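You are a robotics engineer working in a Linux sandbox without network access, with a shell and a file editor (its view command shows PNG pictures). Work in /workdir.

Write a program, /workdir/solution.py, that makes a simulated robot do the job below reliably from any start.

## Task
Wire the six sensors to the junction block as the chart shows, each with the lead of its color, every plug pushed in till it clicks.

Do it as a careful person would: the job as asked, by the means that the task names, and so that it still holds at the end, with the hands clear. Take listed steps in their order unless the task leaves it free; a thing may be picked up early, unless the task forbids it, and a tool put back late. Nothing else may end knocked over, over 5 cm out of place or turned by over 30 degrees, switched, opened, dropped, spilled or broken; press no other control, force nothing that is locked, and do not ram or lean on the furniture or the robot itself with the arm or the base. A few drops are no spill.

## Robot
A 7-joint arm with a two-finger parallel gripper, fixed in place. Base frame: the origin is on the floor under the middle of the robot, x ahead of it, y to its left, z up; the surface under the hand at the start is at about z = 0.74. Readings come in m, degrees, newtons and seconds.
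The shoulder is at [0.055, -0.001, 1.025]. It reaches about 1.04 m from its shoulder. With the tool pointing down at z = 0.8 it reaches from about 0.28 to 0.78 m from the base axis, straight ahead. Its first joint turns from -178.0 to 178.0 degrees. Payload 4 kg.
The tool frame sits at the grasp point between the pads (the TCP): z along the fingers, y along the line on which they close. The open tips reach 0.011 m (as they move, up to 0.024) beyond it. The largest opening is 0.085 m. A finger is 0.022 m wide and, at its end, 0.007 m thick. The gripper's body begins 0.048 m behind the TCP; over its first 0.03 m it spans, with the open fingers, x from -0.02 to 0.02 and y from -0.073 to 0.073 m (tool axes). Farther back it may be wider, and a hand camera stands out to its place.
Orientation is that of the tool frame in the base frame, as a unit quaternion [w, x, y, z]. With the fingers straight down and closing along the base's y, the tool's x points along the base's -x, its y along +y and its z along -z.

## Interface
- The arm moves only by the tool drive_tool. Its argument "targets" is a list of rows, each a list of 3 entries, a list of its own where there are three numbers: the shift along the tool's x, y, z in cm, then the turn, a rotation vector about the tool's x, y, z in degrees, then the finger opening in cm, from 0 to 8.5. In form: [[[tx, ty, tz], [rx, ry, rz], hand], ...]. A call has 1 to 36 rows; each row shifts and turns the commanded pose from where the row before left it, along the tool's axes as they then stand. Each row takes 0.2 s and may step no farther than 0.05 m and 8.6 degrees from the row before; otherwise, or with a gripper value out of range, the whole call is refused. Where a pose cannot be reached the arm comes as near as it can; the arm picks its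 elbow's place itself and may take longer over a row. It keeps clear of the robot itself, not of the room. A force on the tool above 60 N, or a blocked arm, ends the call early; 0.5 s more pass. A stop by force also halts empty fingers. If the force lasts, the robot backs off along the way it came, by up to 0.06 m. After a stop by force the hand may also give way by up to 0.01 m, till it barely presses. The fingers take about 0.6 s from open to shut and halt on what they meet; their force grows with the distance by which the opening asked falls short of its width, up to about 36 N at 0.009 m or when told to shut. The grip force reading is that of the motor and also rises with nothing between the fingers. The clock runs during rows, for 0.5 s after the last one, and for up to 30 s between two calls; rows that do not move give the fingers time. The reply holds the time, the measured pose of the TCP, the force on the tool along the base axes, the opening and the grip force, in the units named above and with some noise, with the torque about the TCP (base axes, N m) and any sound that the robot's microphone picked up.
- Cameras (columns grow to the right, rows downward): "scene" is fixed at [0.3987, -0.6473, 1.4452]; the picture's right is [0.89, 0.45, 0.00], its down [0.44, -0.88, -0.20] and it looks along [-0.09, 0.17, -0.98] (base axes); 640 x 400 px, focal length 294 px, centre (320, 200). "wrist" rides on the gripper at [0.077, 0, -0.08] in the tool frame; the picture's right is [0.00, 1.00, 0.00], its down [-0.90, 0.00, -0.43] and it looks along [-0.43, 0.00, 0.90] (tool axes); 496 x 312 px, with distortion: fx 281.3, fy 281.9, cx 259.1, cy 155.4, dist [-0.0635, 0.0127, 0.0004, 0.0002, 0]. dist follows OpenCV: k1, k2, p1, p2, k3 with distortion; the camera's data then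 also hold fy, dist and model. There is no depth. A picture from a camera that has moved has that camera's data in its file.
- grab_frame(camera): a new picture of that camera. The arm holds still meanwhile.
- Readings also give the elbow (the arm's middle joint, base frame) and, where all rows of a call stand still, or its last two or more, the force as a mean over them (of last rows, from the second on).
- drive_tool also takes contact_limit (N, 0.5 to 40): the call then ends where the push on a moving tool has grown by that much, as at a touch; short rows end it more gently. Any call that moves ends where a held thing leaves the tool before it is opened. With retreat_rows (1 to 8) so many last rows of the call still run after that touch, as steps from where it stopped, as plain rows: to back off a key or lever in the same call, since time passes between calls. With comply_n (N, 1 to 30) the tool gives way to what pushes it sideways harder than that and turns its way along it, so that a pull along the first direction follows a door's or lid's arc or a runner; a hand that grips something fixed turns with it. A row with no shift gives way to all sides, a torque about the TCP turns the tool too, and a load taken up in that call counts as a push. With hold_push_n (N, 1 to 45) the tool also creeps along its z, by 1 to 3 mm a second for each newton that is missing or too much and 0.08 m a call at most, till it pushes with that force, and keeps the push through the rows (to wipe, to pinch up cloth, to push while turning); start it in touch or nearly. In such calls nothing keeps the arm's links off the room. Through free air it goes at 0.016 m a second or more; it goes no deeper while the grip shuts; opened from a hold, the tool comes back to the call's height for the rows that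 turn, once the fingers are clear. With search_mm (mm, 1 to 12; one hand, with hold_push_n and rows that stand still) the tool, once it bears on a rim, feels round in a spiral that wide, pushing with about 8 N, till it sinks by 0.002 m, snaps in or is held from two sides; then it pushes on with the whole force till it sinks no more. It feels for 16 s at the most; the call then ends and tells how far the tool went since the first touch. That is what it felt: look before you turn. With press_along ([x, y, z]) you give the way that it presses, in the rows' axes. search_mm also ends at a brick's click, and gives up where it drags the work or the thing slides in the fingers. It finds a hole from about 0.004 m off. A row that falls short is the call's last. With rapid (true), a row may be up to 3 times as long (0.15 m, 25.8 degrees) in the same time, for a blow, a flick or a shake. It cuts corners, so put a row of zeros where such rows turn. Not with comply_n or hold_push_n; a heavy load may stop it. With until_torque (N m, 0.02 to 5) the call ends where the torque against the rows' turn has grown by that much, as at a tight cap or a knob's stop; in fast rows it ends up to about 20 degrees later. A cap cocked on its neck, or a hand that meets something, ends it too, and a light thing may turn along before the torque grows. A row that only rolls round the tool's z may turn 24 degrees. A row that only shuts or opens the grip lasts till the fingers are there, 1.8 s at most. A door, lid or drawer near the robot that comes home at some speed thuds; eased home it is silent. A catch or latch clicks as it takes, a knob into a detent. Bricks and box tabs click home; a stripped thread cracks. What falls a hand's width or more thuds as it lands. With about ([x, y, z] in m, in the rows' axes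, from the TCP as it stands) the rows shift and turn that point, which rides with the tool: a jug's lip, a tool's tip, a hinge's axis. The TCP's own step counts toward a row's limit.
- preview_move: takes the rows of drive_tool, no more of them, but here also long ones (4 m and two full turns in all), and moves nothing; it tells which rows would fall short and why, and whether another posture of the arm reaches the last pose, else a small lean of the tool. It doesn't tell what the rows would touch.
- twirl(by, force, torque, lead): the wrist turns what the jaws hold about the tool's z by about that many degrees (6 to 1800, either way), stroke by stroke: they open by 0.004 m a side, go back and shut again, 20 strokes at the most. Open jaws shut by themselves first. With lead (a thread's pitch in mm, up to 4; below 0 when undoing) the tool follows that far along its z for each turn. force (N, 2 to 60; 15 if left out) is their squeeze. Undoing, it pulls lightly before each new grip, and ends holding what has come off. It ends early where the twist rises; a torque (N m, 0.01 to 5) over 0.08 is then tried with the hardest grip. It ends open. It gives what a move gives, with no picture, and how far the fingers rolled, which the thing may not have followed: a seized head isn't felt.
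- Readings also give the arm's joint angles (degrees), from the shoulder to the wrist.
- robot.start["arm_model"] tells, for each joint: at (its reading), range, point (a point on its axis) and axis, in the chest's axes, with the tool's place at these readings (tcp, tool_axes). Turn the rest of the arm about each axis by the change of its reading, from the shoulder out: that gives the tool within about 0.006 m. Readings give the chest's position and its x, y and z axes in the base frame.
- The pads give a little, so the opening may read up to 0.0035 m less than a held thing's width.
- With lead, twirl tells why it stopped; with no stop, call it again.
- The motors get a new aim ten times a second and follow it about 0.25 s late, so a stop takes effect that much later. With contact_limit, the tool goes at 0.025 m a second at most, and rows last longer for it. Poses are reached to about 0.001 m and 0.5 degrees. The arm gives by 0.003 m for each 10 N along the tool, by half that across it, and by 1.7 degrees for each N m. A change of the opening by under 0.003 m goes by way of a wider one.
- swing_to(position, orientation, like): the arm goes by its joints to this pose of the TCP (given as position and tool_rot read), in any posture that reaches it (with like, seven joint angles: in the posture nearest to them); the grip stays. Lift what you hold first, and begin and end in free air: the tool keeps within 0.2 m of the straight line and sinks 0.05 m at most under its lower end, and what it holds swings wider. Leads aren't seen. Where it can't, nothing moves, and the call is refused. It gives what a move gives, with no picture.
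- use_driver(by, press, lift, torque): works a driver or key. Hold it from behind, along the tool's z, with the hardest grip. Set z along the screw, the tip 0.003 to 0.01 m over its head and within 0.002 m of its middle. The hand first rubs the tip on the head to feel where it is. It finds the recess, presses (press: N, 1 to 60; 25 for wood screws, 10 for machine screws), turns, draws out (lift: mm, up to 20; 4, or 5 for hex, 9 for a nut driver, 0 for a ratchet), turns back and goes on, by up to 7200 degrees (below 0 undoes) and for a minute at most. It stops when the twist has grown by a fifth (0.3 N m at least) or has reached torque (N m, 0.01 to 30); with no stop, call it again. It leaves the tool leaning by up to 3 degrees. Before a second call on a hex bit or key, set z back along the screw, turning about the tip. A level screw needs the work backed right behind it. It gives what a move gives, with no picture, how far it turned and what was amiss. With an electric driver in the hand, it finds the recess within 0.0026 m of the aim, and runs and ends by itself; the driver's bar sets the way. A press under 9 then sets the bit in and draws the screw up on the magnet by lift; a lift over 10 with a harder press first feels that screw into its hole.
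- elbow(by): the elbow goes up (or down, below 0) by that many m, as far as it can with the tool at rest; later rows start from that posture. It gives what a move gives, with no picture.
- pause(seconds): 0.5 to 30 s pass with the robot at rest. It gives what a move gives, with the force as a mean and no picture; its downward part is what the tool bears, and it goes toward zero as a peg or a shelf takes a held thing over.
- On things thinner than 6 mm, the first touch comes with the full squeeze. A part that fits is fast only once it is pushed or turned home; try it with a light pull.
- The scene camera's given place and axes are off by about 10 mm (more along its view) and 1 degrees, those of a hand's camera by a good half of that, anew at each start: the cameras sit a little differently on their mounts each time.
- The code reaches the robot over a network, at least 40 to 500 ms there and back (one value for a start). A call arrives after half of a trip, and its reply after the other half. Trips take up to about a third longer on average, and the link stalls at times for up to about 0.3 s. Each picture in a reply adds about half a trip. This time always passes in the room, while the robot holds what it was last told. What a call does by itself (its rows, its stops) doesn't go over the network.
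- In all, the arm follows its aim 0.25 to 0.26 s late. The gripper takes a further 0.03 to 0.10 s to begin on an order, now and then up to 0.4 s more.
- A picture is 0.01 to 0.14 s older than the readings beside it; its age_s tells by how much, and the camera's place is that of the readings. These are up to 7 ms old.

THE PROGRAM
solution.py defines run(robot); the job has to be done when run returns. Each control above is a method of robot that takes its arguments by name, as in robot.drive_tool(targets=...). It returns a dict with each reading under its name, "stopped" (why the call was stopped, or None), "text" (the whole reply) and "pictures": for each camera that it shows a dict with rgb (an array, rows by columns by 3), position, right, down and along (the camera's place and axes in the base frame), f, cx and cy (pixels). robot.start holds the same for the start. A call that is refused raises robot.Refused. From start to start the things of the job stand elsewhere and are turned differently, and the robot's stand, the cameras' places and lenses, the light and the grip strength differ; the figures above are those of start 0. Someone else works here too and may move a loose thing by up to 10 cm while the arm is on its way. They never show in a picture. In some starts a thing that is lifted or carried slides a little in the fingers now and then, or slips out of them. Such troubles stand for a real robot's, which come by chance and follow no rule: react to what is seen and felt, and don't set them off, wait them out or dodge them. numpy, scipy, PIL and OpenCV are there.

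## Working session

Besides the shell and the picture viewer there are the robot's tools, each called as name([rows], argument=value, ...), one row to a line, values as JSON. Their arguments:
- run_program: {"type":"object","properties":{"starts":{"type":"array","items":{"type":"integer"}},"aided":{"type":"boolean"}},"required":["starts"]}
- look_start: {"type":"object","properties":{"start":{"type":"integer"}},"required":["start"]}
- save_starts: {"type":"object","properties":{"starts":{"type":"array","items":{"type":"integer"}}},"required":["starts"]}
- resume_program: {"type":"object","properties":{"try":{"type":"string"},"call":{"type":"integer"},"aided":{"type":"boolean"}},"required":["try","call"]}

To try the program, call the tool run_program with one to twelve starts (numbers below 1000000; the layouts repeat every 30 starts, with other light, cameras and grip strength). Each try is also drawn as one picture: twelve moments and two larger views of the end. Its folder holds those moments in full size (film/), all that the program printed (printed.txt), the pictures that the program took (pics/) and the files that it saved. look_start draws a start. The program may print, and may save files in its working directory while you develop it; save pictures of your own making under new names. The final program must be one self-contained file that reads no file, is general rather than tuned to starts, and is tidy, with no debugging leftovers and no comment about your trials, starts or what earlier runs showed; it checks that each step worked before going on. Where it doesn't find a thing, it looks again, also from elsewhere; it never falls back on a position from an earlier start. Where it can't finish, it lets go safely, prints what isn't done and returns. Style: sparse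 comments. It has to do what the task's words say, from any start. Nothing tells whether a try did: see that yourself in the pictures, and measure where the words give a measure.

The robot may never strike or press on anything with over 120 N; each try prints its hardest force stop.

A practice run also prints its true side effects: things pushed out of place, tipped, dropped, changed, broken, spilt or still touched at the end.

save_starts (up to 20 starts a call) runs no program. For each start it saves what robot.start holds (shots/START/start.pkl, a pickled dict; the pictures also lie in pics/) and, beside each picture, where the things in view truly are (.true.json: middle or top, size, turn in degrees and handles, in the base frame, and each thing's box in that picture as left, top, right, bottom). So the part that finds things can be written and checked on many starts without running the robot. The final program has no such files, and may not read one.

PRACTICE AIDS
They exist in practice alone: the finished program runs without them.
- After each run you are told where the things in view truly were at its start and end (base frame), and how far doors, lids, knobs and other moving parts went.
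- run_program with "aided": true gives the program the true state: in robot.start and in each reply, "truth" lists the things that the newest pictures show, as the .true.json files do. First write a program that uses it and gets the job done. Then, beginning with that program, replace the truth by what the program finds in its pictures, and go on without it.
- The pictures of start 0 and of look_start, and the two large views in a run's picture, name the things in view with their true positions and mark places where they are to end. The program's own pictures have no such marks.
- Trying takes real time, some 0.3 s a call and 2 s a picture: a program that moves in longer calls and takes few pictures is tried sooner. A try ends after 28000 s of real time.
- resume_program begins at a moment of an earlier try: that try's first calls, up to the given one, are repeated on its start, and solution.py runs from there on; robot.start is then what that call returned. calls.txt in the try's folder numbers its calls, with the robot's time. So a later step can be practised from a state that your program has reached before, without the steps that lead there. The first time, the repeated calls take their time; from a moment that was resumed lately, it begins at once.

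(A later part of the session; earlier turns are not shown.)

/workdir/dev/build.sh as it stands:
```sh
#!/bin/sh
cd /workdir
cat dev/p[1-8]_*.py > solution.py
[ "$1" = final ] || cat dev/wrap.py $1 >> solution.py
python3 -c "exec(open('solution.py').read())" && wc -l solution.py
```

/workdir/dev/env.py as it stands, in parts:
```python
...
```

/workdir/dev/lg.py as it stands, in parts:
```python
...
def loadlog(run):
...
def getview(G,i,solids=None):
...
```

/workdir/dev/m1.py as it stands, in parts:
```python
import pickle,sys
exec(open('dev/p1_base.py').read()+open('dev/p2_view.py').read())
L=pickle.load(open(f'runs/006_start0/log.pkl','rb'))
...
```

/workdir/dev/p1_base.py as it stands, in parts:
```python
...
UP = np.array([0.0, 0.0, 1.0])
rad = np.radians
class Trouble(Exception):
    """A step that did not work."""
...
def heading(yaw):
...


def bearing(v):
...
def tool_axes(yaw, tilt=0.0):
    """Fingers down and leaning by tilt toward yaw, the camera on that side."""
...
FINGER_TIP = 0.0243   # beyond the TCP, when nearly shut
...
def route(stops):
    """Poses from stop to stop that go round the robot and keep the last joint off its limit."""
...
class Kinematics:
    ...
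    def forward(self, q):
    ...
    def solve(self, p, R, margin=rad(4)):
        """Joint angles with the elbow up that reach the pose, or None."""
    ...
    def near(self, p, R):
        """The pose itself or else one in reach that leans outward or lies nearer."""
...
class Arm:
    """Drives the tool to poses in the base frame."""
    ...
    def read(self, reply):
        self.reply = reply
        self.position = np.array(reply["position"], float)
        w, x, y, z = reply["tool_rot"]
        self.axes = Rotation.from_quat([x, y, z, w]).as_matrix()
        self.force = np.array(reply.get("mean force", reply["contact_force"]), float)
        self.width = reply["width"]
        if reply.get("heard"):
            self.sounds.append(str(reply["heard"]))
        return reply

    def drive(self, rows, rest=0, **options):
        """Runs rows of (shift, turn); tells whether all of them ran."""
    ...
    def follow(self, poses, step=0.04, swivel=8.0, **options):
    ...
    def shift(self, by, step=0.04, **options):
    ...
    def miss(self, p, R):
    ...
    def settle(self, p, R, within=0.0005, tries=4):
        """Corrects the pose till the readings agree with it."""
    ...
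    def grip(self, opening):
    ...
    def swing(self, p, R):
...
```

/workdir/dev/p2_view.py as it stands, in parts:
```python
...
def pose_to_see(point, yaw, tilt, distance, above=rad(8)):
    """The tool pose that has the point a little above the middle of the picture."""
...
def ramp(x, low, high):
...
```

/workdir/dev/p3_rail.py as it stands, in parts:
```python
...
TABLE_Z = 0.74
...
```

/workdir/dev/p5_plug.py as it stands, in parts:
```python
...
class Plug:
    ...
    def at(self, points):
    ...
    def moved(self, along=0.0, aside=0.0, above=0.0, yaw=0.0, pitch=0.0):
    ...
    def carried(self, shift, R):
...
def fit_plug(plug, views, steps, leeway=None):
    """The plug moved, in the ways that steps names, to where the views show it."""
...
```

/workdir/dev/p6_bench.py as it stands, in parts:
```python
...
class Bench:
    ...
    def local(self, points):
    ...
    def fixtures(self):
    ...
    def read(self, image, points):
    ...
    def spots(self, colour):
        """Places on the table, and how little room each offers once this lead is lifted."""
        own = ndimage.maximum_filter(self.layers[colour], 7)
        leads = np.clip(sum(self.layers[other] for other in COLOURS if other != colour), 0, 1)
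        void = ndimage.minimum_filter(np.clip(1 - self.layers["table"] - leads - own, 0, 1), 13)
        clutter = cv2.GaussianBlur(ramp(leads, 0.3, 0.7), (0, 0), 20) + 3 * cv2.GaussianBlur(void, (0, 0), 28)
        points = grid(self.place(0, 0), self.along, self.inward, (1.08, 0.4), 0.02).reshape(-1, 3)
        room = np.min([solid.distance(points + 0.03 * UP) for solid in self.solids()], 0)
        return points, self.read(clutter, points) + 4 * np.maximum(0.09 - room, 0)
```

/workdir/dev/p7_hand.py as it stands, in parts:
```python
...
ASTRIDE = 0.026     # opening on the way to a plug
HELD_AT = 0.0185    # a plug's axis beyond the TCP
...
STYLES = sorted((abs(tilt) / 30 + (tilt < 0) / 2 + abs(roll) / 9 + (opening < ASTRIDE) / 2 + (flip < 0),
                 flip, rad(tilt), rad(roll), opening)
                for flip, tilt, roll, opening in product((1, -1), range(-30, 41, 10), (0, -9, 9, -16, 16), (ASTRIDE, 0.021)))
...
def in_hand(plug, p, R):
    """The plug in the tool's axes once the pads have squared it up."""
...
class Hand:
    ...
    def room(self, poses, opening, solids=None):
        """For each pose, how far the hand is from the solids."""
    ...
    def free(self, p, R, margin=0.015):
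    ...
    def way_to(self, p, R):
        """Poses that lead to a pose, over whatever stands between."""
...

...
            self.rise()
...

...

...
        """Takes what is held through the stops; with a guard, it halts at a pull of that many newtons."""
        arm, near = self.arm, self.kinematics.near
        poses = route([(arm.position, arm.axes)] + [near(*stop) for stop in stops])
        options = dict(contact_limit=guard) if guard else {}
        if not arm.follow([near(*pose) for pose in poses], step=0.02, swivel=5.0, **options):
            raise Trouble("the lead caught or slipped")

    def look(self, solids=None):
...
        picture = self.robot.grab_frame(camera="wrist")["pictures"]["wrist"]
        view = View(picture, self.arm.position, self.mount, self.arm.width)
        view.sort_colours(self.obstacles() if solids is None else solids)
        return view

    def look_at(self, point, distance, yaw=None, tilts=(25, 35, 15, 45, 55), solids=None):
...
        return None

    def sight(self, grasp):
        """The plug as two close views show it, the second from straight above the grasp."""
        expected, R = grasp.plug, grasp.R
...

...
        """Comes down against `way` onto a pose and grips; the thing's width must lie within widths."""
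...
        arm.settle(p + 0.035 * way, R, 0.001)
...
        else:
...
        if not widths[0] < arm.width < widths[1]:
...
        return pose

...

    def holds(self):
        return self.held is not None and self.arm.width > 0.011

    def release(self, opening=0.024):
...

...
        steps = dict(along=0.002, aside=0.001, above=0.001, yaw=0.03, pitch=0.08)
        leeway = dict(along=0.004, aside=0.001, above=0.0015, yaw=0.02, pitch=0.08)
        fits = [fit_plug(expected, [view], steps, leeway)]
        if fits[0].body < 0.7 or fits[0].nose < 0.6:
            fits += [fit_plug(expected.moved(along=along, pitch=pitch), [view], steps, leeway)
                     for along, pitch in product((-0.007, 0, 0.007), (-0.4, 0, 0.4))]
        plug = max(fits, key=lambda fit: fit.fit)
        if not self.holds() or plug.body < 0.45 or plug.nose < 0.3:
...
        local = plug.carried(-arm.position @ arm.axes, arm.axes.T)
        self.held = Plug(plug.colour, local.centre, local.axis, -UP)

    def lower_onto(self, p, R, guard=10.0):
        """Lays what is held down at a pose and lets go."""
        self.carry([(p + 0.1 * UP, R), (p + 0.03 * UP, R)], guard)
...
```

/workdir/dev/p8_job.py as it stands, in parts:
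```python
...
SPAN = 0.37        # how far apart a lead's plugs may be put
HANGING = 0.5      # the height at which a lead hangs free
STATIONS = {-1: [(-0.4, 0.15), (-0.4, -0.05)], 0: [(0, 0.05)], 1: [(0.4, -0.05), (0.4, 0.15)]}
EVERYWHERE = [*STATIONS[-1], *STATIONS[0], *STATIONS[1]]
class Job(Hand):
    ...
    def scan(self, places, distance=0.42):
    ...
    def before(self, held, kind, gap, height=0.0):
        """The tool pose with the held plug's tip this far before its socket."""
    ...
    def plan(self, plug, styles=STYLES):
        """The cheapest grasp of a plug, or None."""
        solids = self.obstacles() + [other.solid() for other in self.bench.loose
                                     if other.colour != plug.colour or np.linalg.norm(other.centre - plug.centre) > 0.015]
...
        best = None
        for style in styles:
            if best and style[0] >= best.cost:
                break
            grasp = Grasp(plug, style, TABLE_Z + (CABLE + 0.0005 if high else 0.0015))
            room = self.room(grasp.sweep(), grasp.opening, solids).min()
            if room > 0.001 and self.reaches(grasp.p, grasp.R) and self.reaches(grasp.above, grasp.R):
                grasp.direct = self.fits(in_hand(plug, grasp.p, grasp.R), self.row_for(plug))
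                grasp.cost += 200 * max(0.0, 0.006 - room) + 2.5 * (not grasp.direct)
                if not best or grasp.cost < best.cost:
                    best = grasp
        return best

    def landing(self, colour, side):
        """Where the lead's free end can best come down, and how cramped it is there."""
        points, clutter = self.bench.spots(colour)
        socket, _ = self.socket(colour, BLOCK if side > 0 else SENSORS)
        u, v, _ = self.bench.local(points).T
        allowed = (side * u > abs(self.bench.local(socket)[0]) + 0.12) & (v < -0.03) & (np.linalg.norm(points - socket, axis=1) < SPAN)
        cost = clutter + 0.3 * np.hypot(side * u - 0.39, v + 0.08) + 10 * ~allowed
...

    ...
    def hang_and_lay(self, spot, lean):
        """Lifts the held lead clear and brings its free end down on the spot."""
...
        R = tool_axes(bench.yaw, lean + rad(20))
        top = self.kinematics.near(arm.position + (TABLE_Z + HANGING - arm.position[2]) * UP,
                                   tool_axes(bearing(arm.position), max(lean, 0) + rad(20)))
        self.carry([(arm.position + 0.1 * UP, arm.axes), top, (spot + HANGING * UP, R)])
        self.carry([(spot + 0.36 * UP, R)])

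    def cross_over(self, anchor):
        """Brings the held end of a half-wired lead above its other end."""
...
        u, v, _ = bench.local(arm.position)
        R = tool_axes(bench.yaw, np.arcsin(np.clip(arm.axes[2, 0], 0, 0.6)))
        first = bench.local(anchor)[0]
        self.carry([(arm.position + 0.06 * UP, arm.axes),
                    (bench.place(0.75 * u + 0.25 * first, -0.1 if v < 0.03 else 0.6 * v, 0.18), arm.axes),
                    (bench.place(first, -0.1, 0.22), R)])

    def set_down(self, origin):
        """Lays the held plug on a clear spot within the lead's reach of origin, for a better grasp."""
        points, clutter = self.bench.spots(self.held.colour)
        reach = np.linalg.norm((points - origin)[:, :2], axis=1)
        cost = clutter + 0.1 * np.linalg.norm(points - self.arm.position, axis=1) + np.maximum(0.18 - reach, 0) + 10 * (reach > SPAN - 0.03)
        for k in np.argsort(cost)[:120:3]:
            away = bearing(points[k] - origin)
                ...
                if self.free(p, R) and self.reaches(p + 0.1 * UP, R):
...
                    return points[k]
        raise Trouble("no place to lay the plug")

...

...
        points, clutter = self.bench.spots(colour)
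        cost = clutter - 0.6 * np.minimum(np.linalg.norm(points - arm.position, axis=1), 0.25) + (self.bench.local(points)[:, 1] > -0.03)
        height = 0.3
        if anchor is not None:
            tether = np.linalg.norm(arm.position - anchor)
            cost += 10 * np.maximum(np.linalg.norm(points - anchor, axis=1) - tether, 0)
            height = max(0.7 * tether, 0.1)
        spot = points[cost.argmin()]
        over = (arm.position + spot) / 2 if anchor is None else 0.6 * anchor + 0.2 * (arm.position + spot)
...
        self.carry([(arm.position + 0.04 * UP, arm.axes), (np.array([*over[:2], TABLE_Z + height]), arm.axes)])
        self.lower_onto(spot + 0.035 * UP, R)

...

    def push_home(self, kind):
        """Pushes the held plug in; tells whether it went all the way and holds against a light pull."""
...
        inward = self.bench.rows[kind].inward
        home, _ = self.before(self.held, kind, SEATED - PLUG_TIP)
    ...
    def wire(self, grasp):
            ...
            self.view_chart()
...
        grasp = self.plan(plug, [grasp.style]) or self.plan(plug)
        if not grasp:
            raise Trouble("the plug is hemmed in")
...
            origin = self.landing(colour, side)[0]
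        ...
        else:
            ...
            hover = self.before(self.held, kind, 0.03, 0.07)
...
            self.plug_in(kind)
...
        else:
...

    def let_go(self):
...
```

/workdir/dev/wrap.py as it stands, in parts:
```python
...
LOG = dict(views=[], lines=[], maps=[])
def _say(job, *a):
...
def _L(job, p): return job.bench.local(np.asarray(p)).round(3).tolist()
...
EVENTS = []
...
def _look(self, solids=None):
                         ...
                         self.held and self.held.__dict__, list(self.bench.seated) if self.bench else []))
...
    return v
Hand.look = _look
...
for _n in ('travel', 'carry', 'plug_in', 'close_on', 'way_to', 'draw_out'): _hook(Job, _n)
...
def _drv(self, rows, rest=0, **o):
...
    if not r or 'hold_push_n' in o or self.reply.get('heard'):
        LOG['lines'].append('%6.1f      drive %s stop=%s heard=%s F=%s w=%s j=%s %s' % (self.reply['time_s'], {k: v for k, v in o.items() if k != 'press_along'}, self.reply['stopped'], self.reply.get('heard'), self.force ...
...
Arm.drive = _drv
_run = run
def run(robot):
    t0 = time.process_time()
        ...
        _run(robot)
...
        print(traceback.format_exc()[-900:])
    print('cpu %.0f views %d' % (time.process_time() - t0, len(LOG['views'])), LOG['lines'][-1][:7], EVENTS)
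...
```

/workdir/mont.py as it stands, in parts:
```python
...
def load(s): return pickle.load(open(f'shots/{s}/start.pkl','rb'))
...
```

View /workdir/tmp/a.png

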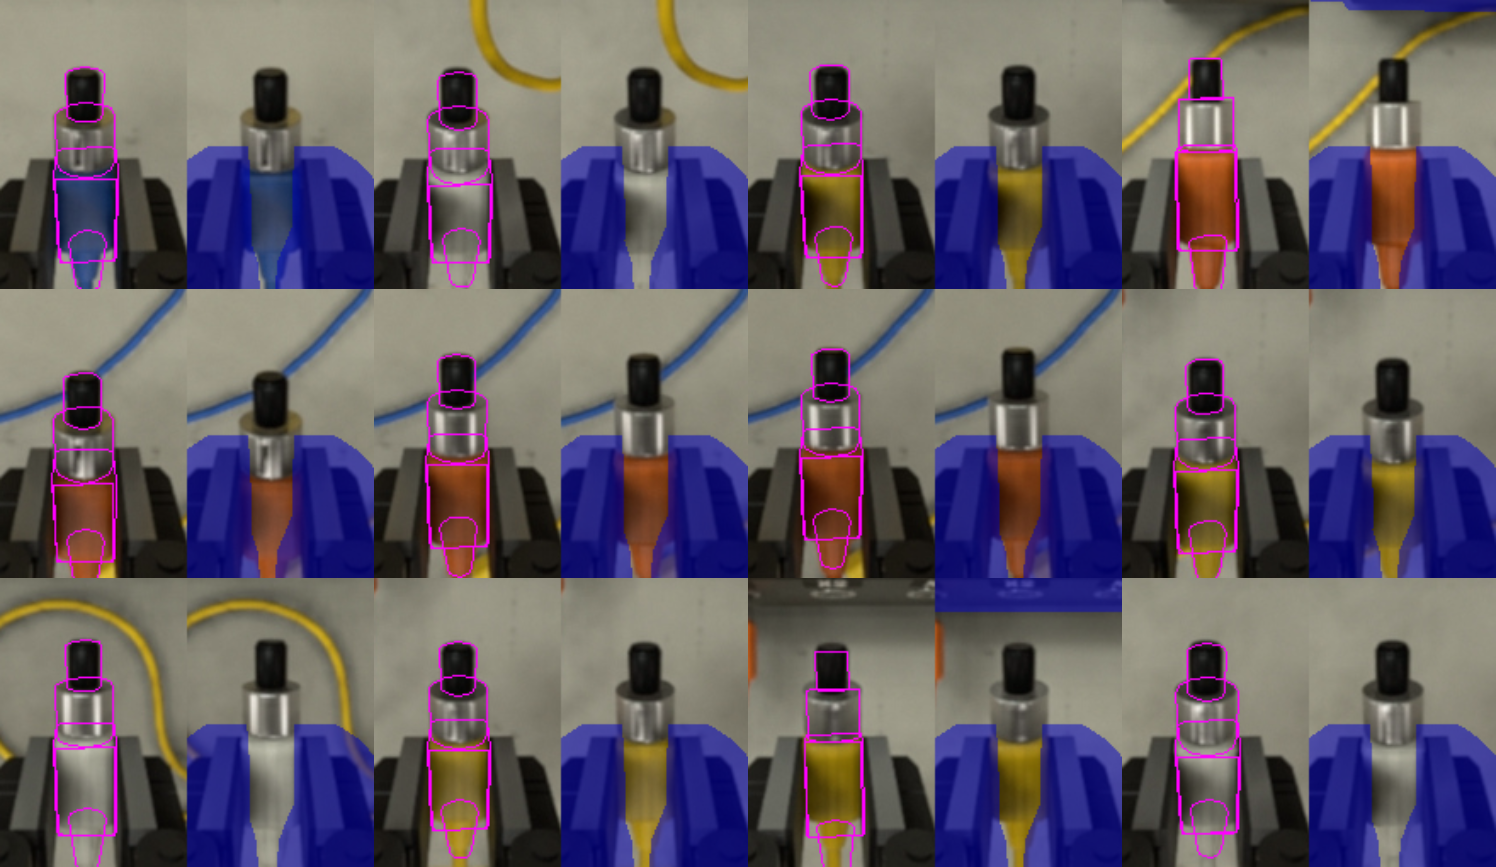

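```bash
cd /workdir; grep -v '   view' runs/018_start2/log.txt | grep -v ' scan '| grep -v '^chest' | awk '$1>740 && $1<2000' | grep -v -e refit_held -e ' take ' -e 'drive {} stop=None' -e 'travel the arm' | cut -c1-250 | head -70; head -24 runs/018_start2/calls.txt | tr '\n' ';'
```

```text
 752.9 WIRE orange[-0.16, 0.164, 0.007] y33 p0 b0.90 n0.65 flip1 tilt0 roll0 op0.026 cost0.0 direct ['X']
 771.0  sight orange[-0.162, 0.163, 0.007] y25 p0 b0.93 n0.83
 780.7  took 0.015 c[-0.2, 0.0, 19.3] pitch0.0 yaw0.0 off [0.1 0.4 0.8]
 833.0  set down [-0.16, -0.12, 0.0]
 854.6 SEARCH orange
 895.2 WIRE orange[-0.162, -0.122, 0.007] y78 p0 b0.92 n0.76 flip1 tilt0 roll0 op0.026 cost0.0 direct ['X']
 904.1  sight orange[-0.162, -0.122, 0.007] y75 p0 b0.97 n0.72
 912.2  took 0.0149 c[1.2, 0.0, 22.8] pitch-0.2 yaw-0.0 off [-0.3 -1.1 -0.1]
 939.5  refit c[-1.6, -0.0, 23.6] pitch3.7 yaw-0.0 0.0147
 955.1      drive {'hold_push_n': 20, 'search_mm': 6} stop=stopped in row 3: it sank and bears again, or is held from two sides; the commanded pose is now the measured one heard=None F=[-8.42, 0.09, 1.16] w=0.0147 j= [0.0081, 0.0011, -0.0017]
 957.5      drive {'hold_push_n': 30} stop=None heard=snap F=[-21.51, -0.49, 3.37] w=0.0147 j= 
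 962.5  pushed True ['snap'] off [-0.2  2.6 -5.8]
 972.8 WIRE blue[-0.313, -0.128, 0.007] y101 p0 b0.94 n0.59 flip1 tilt0 roll0 op0.026 cost0.0 direct []
 982.8  sight blue[-0.312, -0.128, 0.007] y100 p0 b0.93 n0.82
 992.3  took 0.0145 c[-0.5, -0.0, 18.8] pitch-0.2 yaw0.0 off [0.  0.6 0.2]
 992.3  land [-0.4, -0.08, 0.0]
1016.8      drive {'contact_limit': 10.0} stop=None heard=None F=[-0.2, 0.0, -0.2] w=0.0149 j= 
1016.8 !! TROUBLE in carry the lead caught or slipped | None | w 0.0149 [-0.39, -0.081, 0.5] allow a turn about the tool's z of: [110.0, -240.0]
1020.0      drive {'contact_limit': 10.0} stop=None heard=None F=[0.0, 0.7, -1.1] w=0.0149 j= 
1020.0 !! TROUBLE in carry the lead caught or slipped | None | w 0.0149 [-0.389, -0.046, 0.455] allow a turn about the tool's z of: [110.0, -250.0]
1034.1      drive {'contact_limit': 5} stop=None heard=None F=[0.8, -0.3, -0.3] w=0.0149 j= 
1055.6 WIRE green[-0.557, 0.067, 0.007] y-8 p0 b0.86 n0.73 flip1 tilt0 roll0 op0.026 cost0.0 direct []
1086.5 WIRE yellow[0.24, -0.087, 0.007] y-60 p0 b0.94 n0.75 flip1 tilt0 roll0 op0.026 cost0.0 direct []
1098.8  sight yellow[0.24, -0.088, 0.007] y-60 p0 b0.96 n0.84
1108.1  took 0.0152 c[-0.4, -0.0, 17.7] pitch-0.1 yaw-0.0 off [-0.  -0.3 -0.7]
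1108.1  land [0.38, -0.1, 0.0]
1180.6  set down [0.26, -0.12, 0.0]
1204.6 WIRE white[0.587, -0.058, 0.007] y-89 p0 b0.82 n0.70 flip1 tilt10 roll0 op0.026 cost0.3 direct []
1218.6  sight white[0.587, -0.058, 0.007] y-88 p0 b0.89 n0.91
1229.0  took 0.0154 c[0.0, 0.0, 19.9] pitch9.8 yaw-0.0 off [0.1 0.2 0.2]
1229.0  land [0.4, -0.08, 0.0]
1299.7      drive {'contact_limit': 4} stop=stopped in row 7: the force on the tool changed by as much as was asked; the commanded pose now lies on the row's line, as far along as the tool got heard=None F=[-0.5, 0.0, 0.7] w=0.0154 j= 
1302.4  set down [0.4, -0.06, 0.0]
1325.3 WIRE red[-0.4, 0.245, 0.007] y-33 p0 b0.91 n0.63 flip1 tilt10 roll0 op0.026 cost0.3 direct []
1356.8 WIRE blue[-0.308, -0.039, 0.007] y-6 p0 b0.92 n0.71 flip1 tilt0 roll0 op0.026 cost0.0 direct []
1372.1  sight blue[-0.309, -0.04, 0.007] y-5 p0 b0.88 n0.86
1382.2  took 0.0154 c[0.6, 0.0, 22.4] pitch0.2 yaw0.0 off [-0.5  0.7 -0.4]
1382.2  land [-0.4, -0.08, 0.0]
1405.4      drive {'contact_limit': 10.0} stop=None heard=None F=[-0.6, -0.3, -0.8] w=0.0149 j= 
1405.4 !! TROUBLE in carry the lead caught or slipped | None | w 0.0149 [-0.387, -0.074, 0.501] allow a turn about the tool's z of: [110.0, -240.0]
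1409.3      drive {'contact_limit': 10.0} stop=None heard=None F=[0.4, -0.1, 1.1] w=0.0149 j= 
1409.3 !! TROUBLE in carry the lead caught or slipped | None | w 0.0149 [-0.387, -0.029, 0.438] allow a turn about the tool's z of: [110.0, -250.0]
1424.4      drive {'contact_limit': 5} stop=None heard=None F=[0.6, 0.4, -0.2] w=0.0149 j= 
1447.0 WIRE red[-0.4, 0.245, 0.007] y-34 p0 b0.91 n0.66 flip1 tilt10 roll0 op0.026 cost0.3 direct []
1480.7 WIRE blue[-0.508, -0.103, 0.007] y65 p0 b0.92 n0.58 flip1 tilt0 roll0 op0.026 cost0.0 direct []
1511.8 WIRE green[-0.557, 0.067, 0.007] y-9 p0 b0.85 n0.74 flip1 tilt0 roll0 op0.026 cost0.0 direct []
1544.0 WIRE red[-0.4, 0.245, 0.007] y-34 p0 b0.91 n0.66 flip1 tilt10 roll0 op0.026 cost0.3 direct []
1577.5 WIRE blue[-0.508, -0.103, 0.007] y64 p0 b0.92 n0.59 flip1 tilt0 roll0 op0.026 cost0.0 direct []
1611.5 WIRE green[-0.558, 0.067, 0.007] y-9 p0 b0.86 n0.74 flip1 tilt0 roll0 op0.026 cost0.0 direct []
1643.5 WIRE red[-0.4, 0.245, 0.007] y-34 p0 b0.91 n0.66 flip1 tilt10 roll0 op0.026 cost0.3 direct []
1676.1 WIRE yellow[0.337, -0.149, 0.007] y-82 p0 b0.94 n0.73 flip1 tilt0 roll0 op0.026 cost0.0 direct []
1688.6  sight yellow[0.337, -0.149, 0.007] y-82 p0 b0.96 n0.83
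1696.7  took 0.0148 c[-0.5, 0.0, 22.5] pitch-0.2 yaw-0.0 off [ 0.3 -0.6 -0.4]
1696.7  land [0.38, -0.12, 0.0]
1745.0  refit c[-5.6, 0.2, 23.6] pitch23.7 yaw-0.1 0.0147
1771.9      drive {'hold_push_n': 20, 'search_mm': 6} stop=None heard=None F=[-8.01, 0.23, 0.07] w=0.0147 j= [0.0, -0.0063, -0.0006]
1773.1  pushed False [] off [  6.4 -12.4  -2.1]
1780.3  refit c[-2.6, 0.5, 23.9] pitch4.5 yaw-0.2 0.0147
1795.1      drive {'hold_push_n': 20, 'search_mm': 6} stop=stopped in row 3: it sank and bears again, or is held from two sides; the commanded pose is now the measured one heard=snap F=[-8.41, 0.14, 1.09] w=0.0147 j= [0.0121, -0.0006, -0.0015]
1798.3      drive {'contact_limit': np.float64(5.579885057666807)} stop=stopped in row 6: the force on the tool changed by as much as was asked; the commanded pose now lies on the row's line, as far along as the tool got heard=None F=[1.0, -0.1, -0.6
1798.3  pushed True ['snap'] off [ 0.2  0.6 -2. ]
1809.7 WIRE yellow[0.263, -0.038, 0.007] y-15 p0 b0.62 n0.86 crowded flip1 tilt20 roll-9 op0.026 cost2.4 direct ['X']
1818.4 !! TROUBLE in sight the plug is not where it was | None | w 0.0262 [0.237, -0.071, 0.12] 
1841.5 WIRE yellow[0.263, -0.038, 0.007] y-15 p0 b0.62 n0.86 crowded flip1 tilt20 roll-9 op0.026 cost2.4 direct ['X']
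1852.5 !! TROUBLE in sight the plug is not where it was | None | w 0.0264 [0.237, -0.069, 0.121] 
1877.0 WIRE yellow[0.263, -0.038, 0.007] y-15 p0 b0.62 n0.86 crowded flip1 tilt20 roll-9 op0.026 cost2.4 direct ['X']
1888.1 !! TROUBLE in sight the plug is not where it was | None | w 0.0255 [0.236, -0.068, 0.119] 
1910.6 WIRE white[0.472, -0.084, 0.007] y-74 p0 b0.83 n0.75 crowded flip1 tilt10 roll16 op0.026 cost3.0 direct []
1923.3  sight white[0.472, -0.084, 0.007] y-74 p0 b0.87 n0.95 crowded
1933.9  took 0.0158 c[-2.2, -0.0, 30.2] pitch10.1 yaw-0.0 off [-0.4  0.1 -0.4]
1 1.5 s drive_tool;2 9.7 s swing_to;3 10.7 s drive_tool;4 10.9 s grab_frame;5 16.3 s drive_tool;6 17.4 s drive_tool;7 17.6 s grab_frame;8 21.8 s drive_tool;9 22.7 s drive_tool;10 22.9 s grab_frame;11 26.6 s drive_tool;12 27.5 s drive_tool;13 27.8 s grab_frame;14 33.6 s drive_tool;15 34.6 s drive_tool;16 34.9 s grab_frame;17 38.0 s drive_tool;18 38.9 s drive_tool;19 39.2 s grab_frame;20 47.3 s drive_tool;21 50.5 s drive_tool;22 51.6 s drive_tool;23 51.8 s grab_frame;24 55.0 s drive_tool;
```

View /workdir/runs/018_start2/film.png

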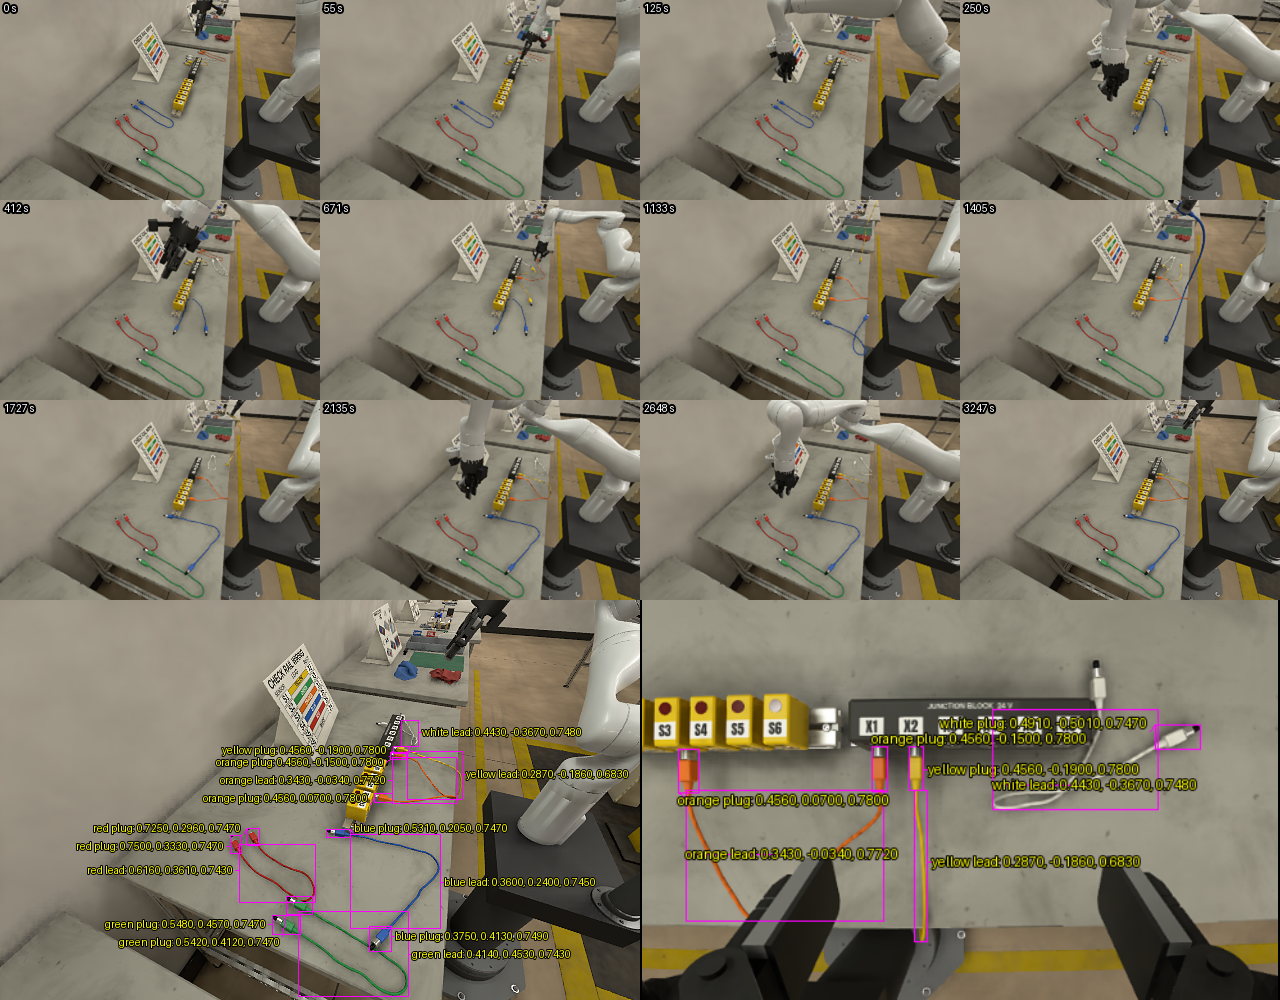

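```bash
cd /workdir; grep '   view' runs/018_start2/log.txt | awk '$1>1660 && $1<1830' | tr '\n' ';'; python3 dev/lg.py 018_start2 160 162 163 164 165 166 167 168 169
```

```text
1662.8    view 157 scan/advance;1666.9    view 158 scan/advance;1672.8    view 159 scan/advance;1676.1    view 160 scan/advance;1685.6    view 161 sight/wire;1688.6    view 162 sight/wire;1745.0    view 163 refit_held/plug_in;1780.3    view 164 refit_held/plug_in;1804.8    view 165 scan/wire;1809.7    view 166 scan/wire;1815.6    view 167 sight/wire;1818.4    view 168 sight/wire;1825.8    view 169 scan/advance;1829.1    view 170 scan/advance;
```

View /workdir/tmp/a.png

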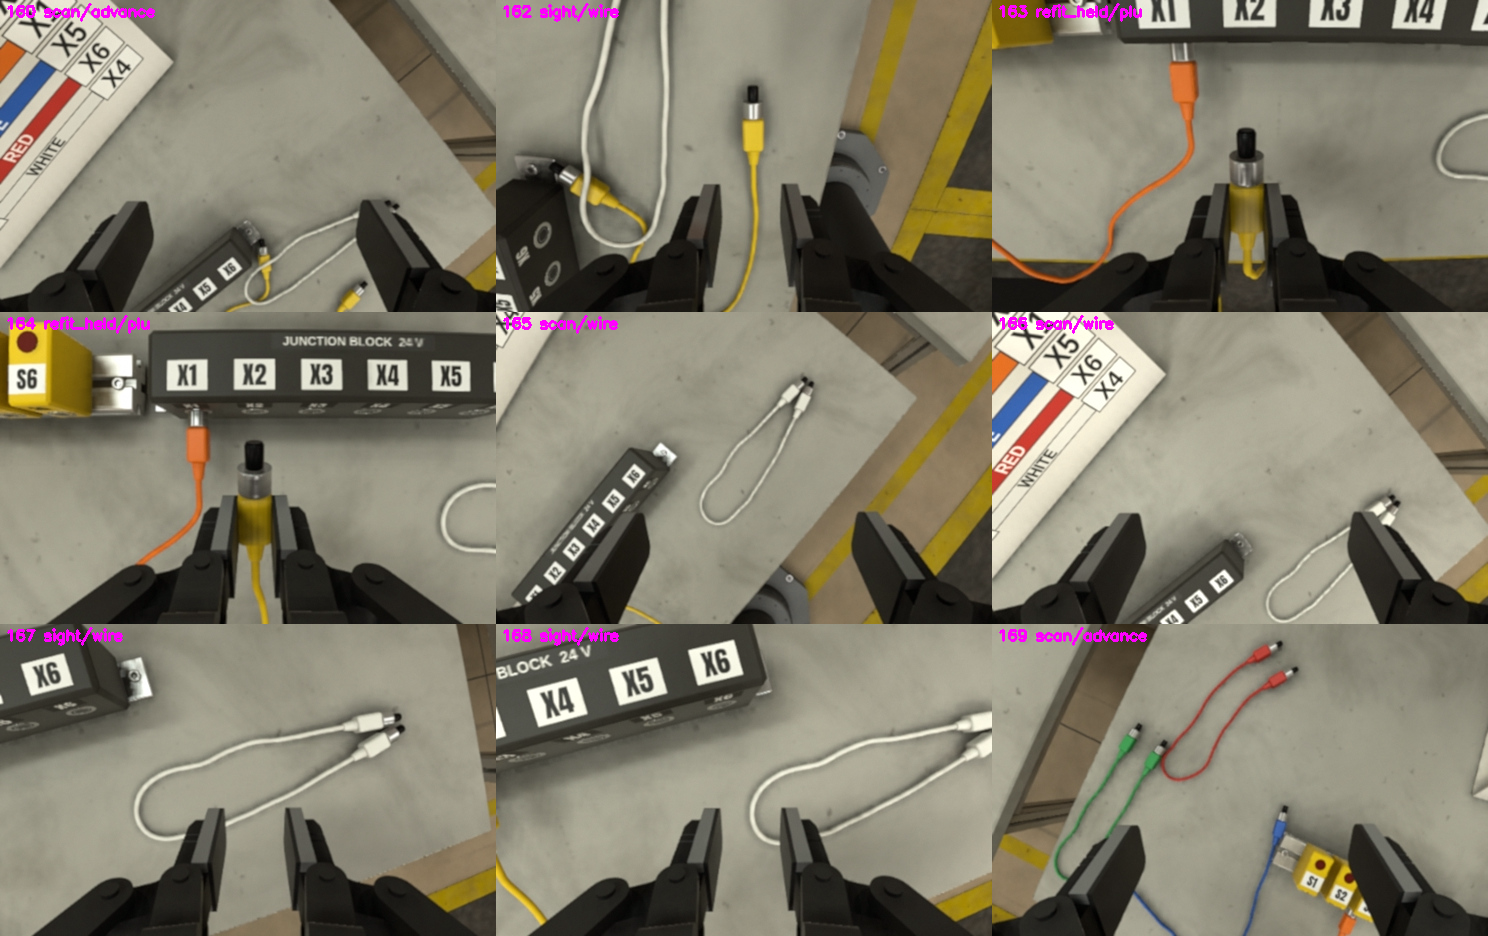

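```bash
cd /workdir; cat > dev/sub.py <<'E'
def sub(f,*pairs):
    s=open(f'/workdir/dev/{f}').read()
    for a,b in zip(pairs[::2],pairs[1::2]):
        if isinstance(a,tuple):
            i=s.index(a[0]); j=s.index(a[1],i+1) if a[1] else len(s); s=s[:i]+b+s[j:]
        else:
            assert s.count(a)==1,(f,a,s.count(a)); s=s.replace(a,b)
    open(f'/workdir/dev/{f}','w').write(s)
E
cd dev; python3 - <<'E'
from sub import sub
sub('p1_base.py','''        self.width = reply["width"]
''','''        self.width, self.joints = reply["width"], rad(reply["joint angles"])
''')
sub('p7_hand.py',
'''CABLE = 0.006
''','''CABLE = 0.006
ALOFT = TABLE_Z + 0.33
''',
("    def travel(self","    def carry(self"),'''    def swing_over(self, p, R):
        """Goes by the joints, which also sets the elbow right, if that way is free."""
        q = self.kinematics.solve(p, R)
        if q is None:
            return False
        poses = [self.kinematics.forward(between)[:2] for between in np.linspace(self.arm.joints, q, 16)]
        return self.room(poses, 0.085).min() > 0.03 and min(at[2] for at, _ in poses) > TABLE_Z + 0.2 and self.arm.swing(p, R)

    def travel(self, p, R):
        arm = self.arm
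        if p[2] > ALOFT - 0.06 or (arm.position[2] > ALOFT - 0.06 and np.linalg.norm((p - arm.position)[:2]) > 0.2):
            self.rise(ALOFT - 0.05)
            if self.swing_over(*self.kinematics.near(p + max(0.0, ALOFT - 0.05 - p[2]) * UP, R)) and arm.miss(p, R)[0] < 0.005:
                return
        if not arm.follow(self.way_to(p, R)) or arm.miss(p, R)[0] > 0.01:
            raise Trouble("the arm did not get there")

    def rise(self, level=ALOFT):
        arm = self.arm
        if arm.position[2] < level - 0.01:
            poses = route([(arm.position, arm.axes), (arm.position + (level - arm.position[2]) * UP, arm.axes)])
            arm.follow([self.kinematics.near(*pose) for pose in poses])

''',
'''        self.arm.opening = 0.085
        for farther, tilt in product((0, 0.08, 0.16), tilts):
            pose = pose_to_see(point, bearing(point) if yaw is None else yaw, rad(tilt), distance + farther)
            if self.free(*pose):
                self.travel(*pose)
                return self.look(solids)
''','''        self.arm.opening = 0.085
        for farther, tilt in product((0, 0.08, 0.16), tilts):
            pose = pose_to_see(point, bearing(point) if yaw is None else yaw, rad(tilt), distance + farther)
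            if self.free(*pose):
                try:
                    self.travel(*pose)
                    return self.look(solids)
                except Trouble:
                    self.rise()
''',
'''        self.arm.drive([], rest=1)
        picture''','''        self.arm.drive([], rest=1 if abs(self.arm.width - self.arm.opening) < 0.005 or self.held else 3)
        picture''',
("    def take(self","    def holds(self"),'''    def take(self, grasp):
        self.arm.opening = grasp.opening
        self.held = in_hand(grasp.plug, *self.close_on(grasp.p, grasp.R, -grasp.R[:, 2], (0.012, 0.0175)))

''',
("    def close_on(self","    def take(self"),'''    def close_on(self, p, R, way, widths):
        """Comes down against `way` onto a pose and grips a thing of such a width; gives the pose it gripped in."""
        arm = self.arm
        opening = arm.opening
        if arm.miss(p + 0.09 * way, R)[0] > 0.015:
            self.travel(p + 0.07 * way, R)
        arm.settle(p + 0.03 * way, R, 0.001)
        if arm.shift(p - arm.position, step=0.004, contact_limit=6):
            arm.settle(p, R, 0.0007, tries=1)
        elif np.linalg.norm(arm.position - p) < CABLE + 0.001:
            arm.shift(0.0015 * way)
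        else:
            arm.shift(0.08 * way)
            raise Trouble("something is in the fingers' way")
        for _ in range(2):
            pose = arm.position, arm.axes
            arm.grip(0.0)
            if widths[0] < arm.width < widths[1]:
                return pose
            too_wide = arm.width > widths[0]
            arm.grip(opening)
            if not too_wide:
                break
            arm.shift(0.005 * way)   # above a cable that lies alongside
        arm.shift(0.08 * way)
        raise Trouble("the fingers missed")

''',
("    def refit_held(self","        local = plug.carried"),'''    def refit_held(self):
        """Looks at the plug in the fingers, in case it has slid."""
        arm, colour = self.arm, self.held.colour
        view = self.look(self.bench.fixtures())
        view.clear[colour] *= colour != "white"   # its body lies in the hand's shadow
        view.maps[colour] = ramp(view.maps[colour], 0.05, 0.4) * view.clear[colour]
        expected = self.held.carried(arm.position, arm.axes)
        steps = dict(along=0.002, aside=0.001, above=0.001, yaw=0.03, pitch=0.08)
        leeway = dict(along=0.004, aside=0.001, above=0.001, yaw=0.02, pitch=0.05)
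        for along in (0, -0.008, 0.008):
            plug = fit_plug(expected.moved(along=along), [view], steps, leeway)
            if plug.nose > 0.6:
                break
        if not self.holds() or plug.nose < 0.6:
            raise Trouble("the plug does not sit well in the fingers")
''')
sub('p8_job.py',
"HANGING = 0.5 ","HANGING = 0.53",
"0: [(0, 0.05)]","0: [(0, -0.03)]",
"        high = plug.crowded or self.failures[plug.colour] % 3 == 2\n","",
"(CABLE + 0.0005 if high else 0.0015)","(CABLE + 0.0005 if plug.crowded else 0.0015)",
("        allowed = (side * u >","        return points[cost.argmin()], cost.min()"),'''        allowed = (side * u > abs(self.bench.local(socket)[0]) + 0.12) & (v < 0.07) & (np.linalg.norm(points - socket, axis=1) < SPAN)
        cost = clutter + 0.3 * np.hypot(side * u - 0.4, v + 0.04) + 10 * ~allowed
''',
("        R = tool_axes(bench.yaw, lean","    def cross_over"),'''        R = tool_axes(bench.yaw, lean + rad(45))
        top = arm.position + (TABLE_Z + HANGING - arm.position[2]) * UP, tool_axes(bearing(arm.position), lean + rad(45))
        over = spot + HANG_BACK * bench.inward
        self.carry([(arm.position + 0.1 * UP, arm.axes), top])
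        self.carry([(over + HANGING * UP, R)], guard=None, step=0.012)
        self.carry([(over + 0.36 * UP, R)], guard=None, step=0.012)

''',
"STATIONS = {","HANG_BACK = 0.05   # how far it hangs behind the fingers\nSTATIONS = {",
'''        plug = self.sight(grasp)
        bench.loose.remove(grasp.plug)
''','''        bench.loose.remove(grasp.plug)
        plug = self.sight(grasp)
''',
'''        self.take(grasp)
        if anchor is None:''','''        bench.loose = [other for other in bench.loose if other.colour != colour]
        self.take(grasp)
        if anchor is None:''',
'''self.carry([self.before(self.held, kind, 0.05, 0.13), hover])''','''self.carry([self.before(self.held, kind, 0.05, 0.13), hover], guard=anchor is not None and 10)''',
'''            self.set_down(origin)
            self.scan(EVERYWHERE)
''','''            spot = self.set_down(origin)
            self.scan([bench.local(spot)[:2], *STATIONS[side]])
''',
'''            self.scan(STATIONS[side])
''','''            self.scan(STATIONS[side] if anchor is not None else [bench.local(origin)[:2]])
''',
("    def draw_out(self","    # ---- plugging in"),'''    def draw_out(self, colour, anchor):
        """Carries the gripped cable to a clear spot, or as far from where it lay as its seated end allows."""
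        arm, bench = self.arm, self.bench
        start = arm.position + FINGER_TIP * arm.axes[:, 2]
        if anchor is None:
            points, clutter = bench.spots(colour)
            spot = points[np.argmin(clutter - 0.6 * np.minimum(np.linalg.norm(points - start, axis=1), 0.25))]
            over = (start + spot) / 2 + 0.3 * UP
        else:
            tether = np.linalg.norm(start - anchor)
            ways = [heading(bench.yaw + rad(angle)) for angle in range(-120, 121, 10)]
            ends = [anchor * [1, 1, 0] + TABLE_Z * UP + 0.9 * tether * way for way in ways]
            ends = [end for end in ends if bench.read(bench.layers["table"], end[None])[0] > 0.5] or [start]
            spot = max(ends, key=lambda end: min(np.linalg.norm(end - start), 0.25) + min(bench.local(end)[1], 0.02))
            over = 0.6 * anchor + 0.2 * (start + spot) + 0.7 * tether * UP
        R = tool_axes(bearing(spot))
        p = next(spot + h * UP for h in np.arange(0.035, 0.5, 0.01) if self.room([(spot + h * UP, R)], ASTRIDE)[0] > 0.01)
        self.carry([(arm.position + 0.04 * UP, arm.axes), (over + FINGER_TIP * UP, arm.axes), (p + 0.05 * UP, R), (p, R)])
        self.release()

''')
sub('p7_hand.py','''    def carry(self, stops, guard=10.0):''','''    def carry(self, stops, guard=10.0, step=0.02):''',"step=0.02, swivel=5.0","step=step, swivel=5.0",
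("\n    def lower_onto",None),"")
sub('p8_job.py','''                    self.carry([(p + 0.18 * UP, R)])
                    self.lower_onto(p, R)
''','''                    self.carry([(p + 0.16 * UP, R), (p + 0.02 * UP, R)])
                    self.arm.shift(p - self.arm.position, step=0.004, contact_limit=4)
                    self.release()
''')
sub('p6_bench.py',"3 * cv2.GaussianBlur(void, (0, 0), 28)","3 * cv2.GaussianBlur(void, (0, 0), 28)\n        clutter += 1.5 * cv2.GaussianBlur(void * (self.local(self.cells)[..., 1] < -0.12), (0, 0), 56)")
sub('wrap.py','''    r = _drive(self, rows, rest, **o)
''','''    if self.reply.get('time_s', 0) > LIMITS[0] or sum(e.count(':') > 1 for e in EVENTS) > LIMITS[1]: raise Abort()
    r = _drive(self, rows, rest, **o)
''',"_drive = Arm.drive\n","class Abort(Exception): pass\nLIMITS = [1700, 7]\n_drive = Arm.drive\n",
"    except Exception:\n","    except Abort:\n        print('ABORTED')\n    except Exception:\n",
"    _say(self, '   view', len(LOG['views']) - 1, tag)\n","    _say(self, '   view', len(LOG['views']) - 1, tag, np.degrees(self.arm.joints).round().astype(int).tolist())\n",
"_run = run\n",'''_carry = Job.carry
def _car(self, stops, guard=10.0, step=0.02):
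    _carry(self, stops, guard, step)
    if 'truth' in self.robot.start and self.held and not guard:
        r = self.robot.grab_frame(camera='scene')
        _say(self, '   hang', _L(self, self.arm.position), [(_L(self, t['centre']), t['tilt']) for t in r['truth'] if t['name'] == self.held.colour + ' plug'])
Job.carry = _car
_run = run
''')
E
cd ..; cat > dev/t9.py <<'E'
from lg import *
G=loadlog(sys.argv[1]); ims=[]
class FR:
    start=pickle.load(open('shots/0/start.pkl','rb'))
J=Job(FR); J.bench=G['bench']
for i,x in enumerate(G['views']):
    if 'refit' in x[0]:
        v,h=getview(G,i,G['bench'].fixtures()); J.held=h; J.arm.position,J.arm.axes,J.arm.width=v.tcp,v.tool,0.015; J.look=lambda s:v
        try: J.refit_held()
        except Trouble: print(i,'trouble')
        n=J.held; print(i,h.colour,((n.centre-h.centre)*1000).round(1),np.degrees(np.arcsin(n.axis[2])-np.arcsin(h.axis[2])).round(1),'tip',((n.at([.035,0,0])-h.at([.035,0,0]))*1000).round(1))
E
python3 dev/t9.py 018_start2; dev/build.sh
```

```text
19 blue [-0.3  0.3 -0.1] 0.0 tip [-0.3  0.1 -0.1]
33 white [-0.6 -0.2 -0.2] -1.3 tip [-0.6 -0.4 -1. ]
47 yellow [-0.3  0.3  0.3] -0.7 tip [-0.3  0.1 -0.1]
55 orange [0.8 0.2 0.3] 1.4 tip [ 0.5 -0.1  1.1]
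60 orange [-5.2 -0.  -0.5] -0.3 tip [-5.2  0.2 -0.7]
69 orange [-0.4 -0.2  0.2] 1.5 tip [-0.4 -0.1  1.1]
83 orange [-1.4 -0.4 -0.5] 1.8 tip [-1.4 -0.1  0.6]
100 yellow [-0.6 -0.1 -0.1] -0.1 tip [-0.6 -0.1 -0.2]
108 white [-1.3  0.1 -0.4] -1.2 tip [-1.1  0.1 -1.2]
163 yellow [-0.8  0.3  0.1] -0.5 tip [-0.8  0.2 -0.2]
164 yellow [0.9 0.6 0.4] -1.7 tip [ 1.3  0.1 -0.6]
197 white [-0.7  0.  -0.3] -1.0 tip [-0.7  0.  -0.9]
220 white [-0.7 -0.1 -0.3] -1.0 tip [-0.7 -0.2 -0.9]
228 white [-0.6  0.1 -0.2] -1.3 tip [-0.6  0.2 -1. ]
241 white [-1.1  0.  -0.5] -1.6 tip [-1.1 -0.  -1.5]
272 white [ 0.   0.1 -0.3] -0.9 tip [ 0.   0.1 -0.8]
295 white [-2.  -0.  -0.1] -0.9 tip [-2.   0.  -0.7]
1625 solution.py
```

```bash
cd /workdir; printf 'LIMITS[:] = [400, 3]\n' > dev/x_short.py; dev/build.sh dev/x_short.py
```

```text
1626 solution.py
```

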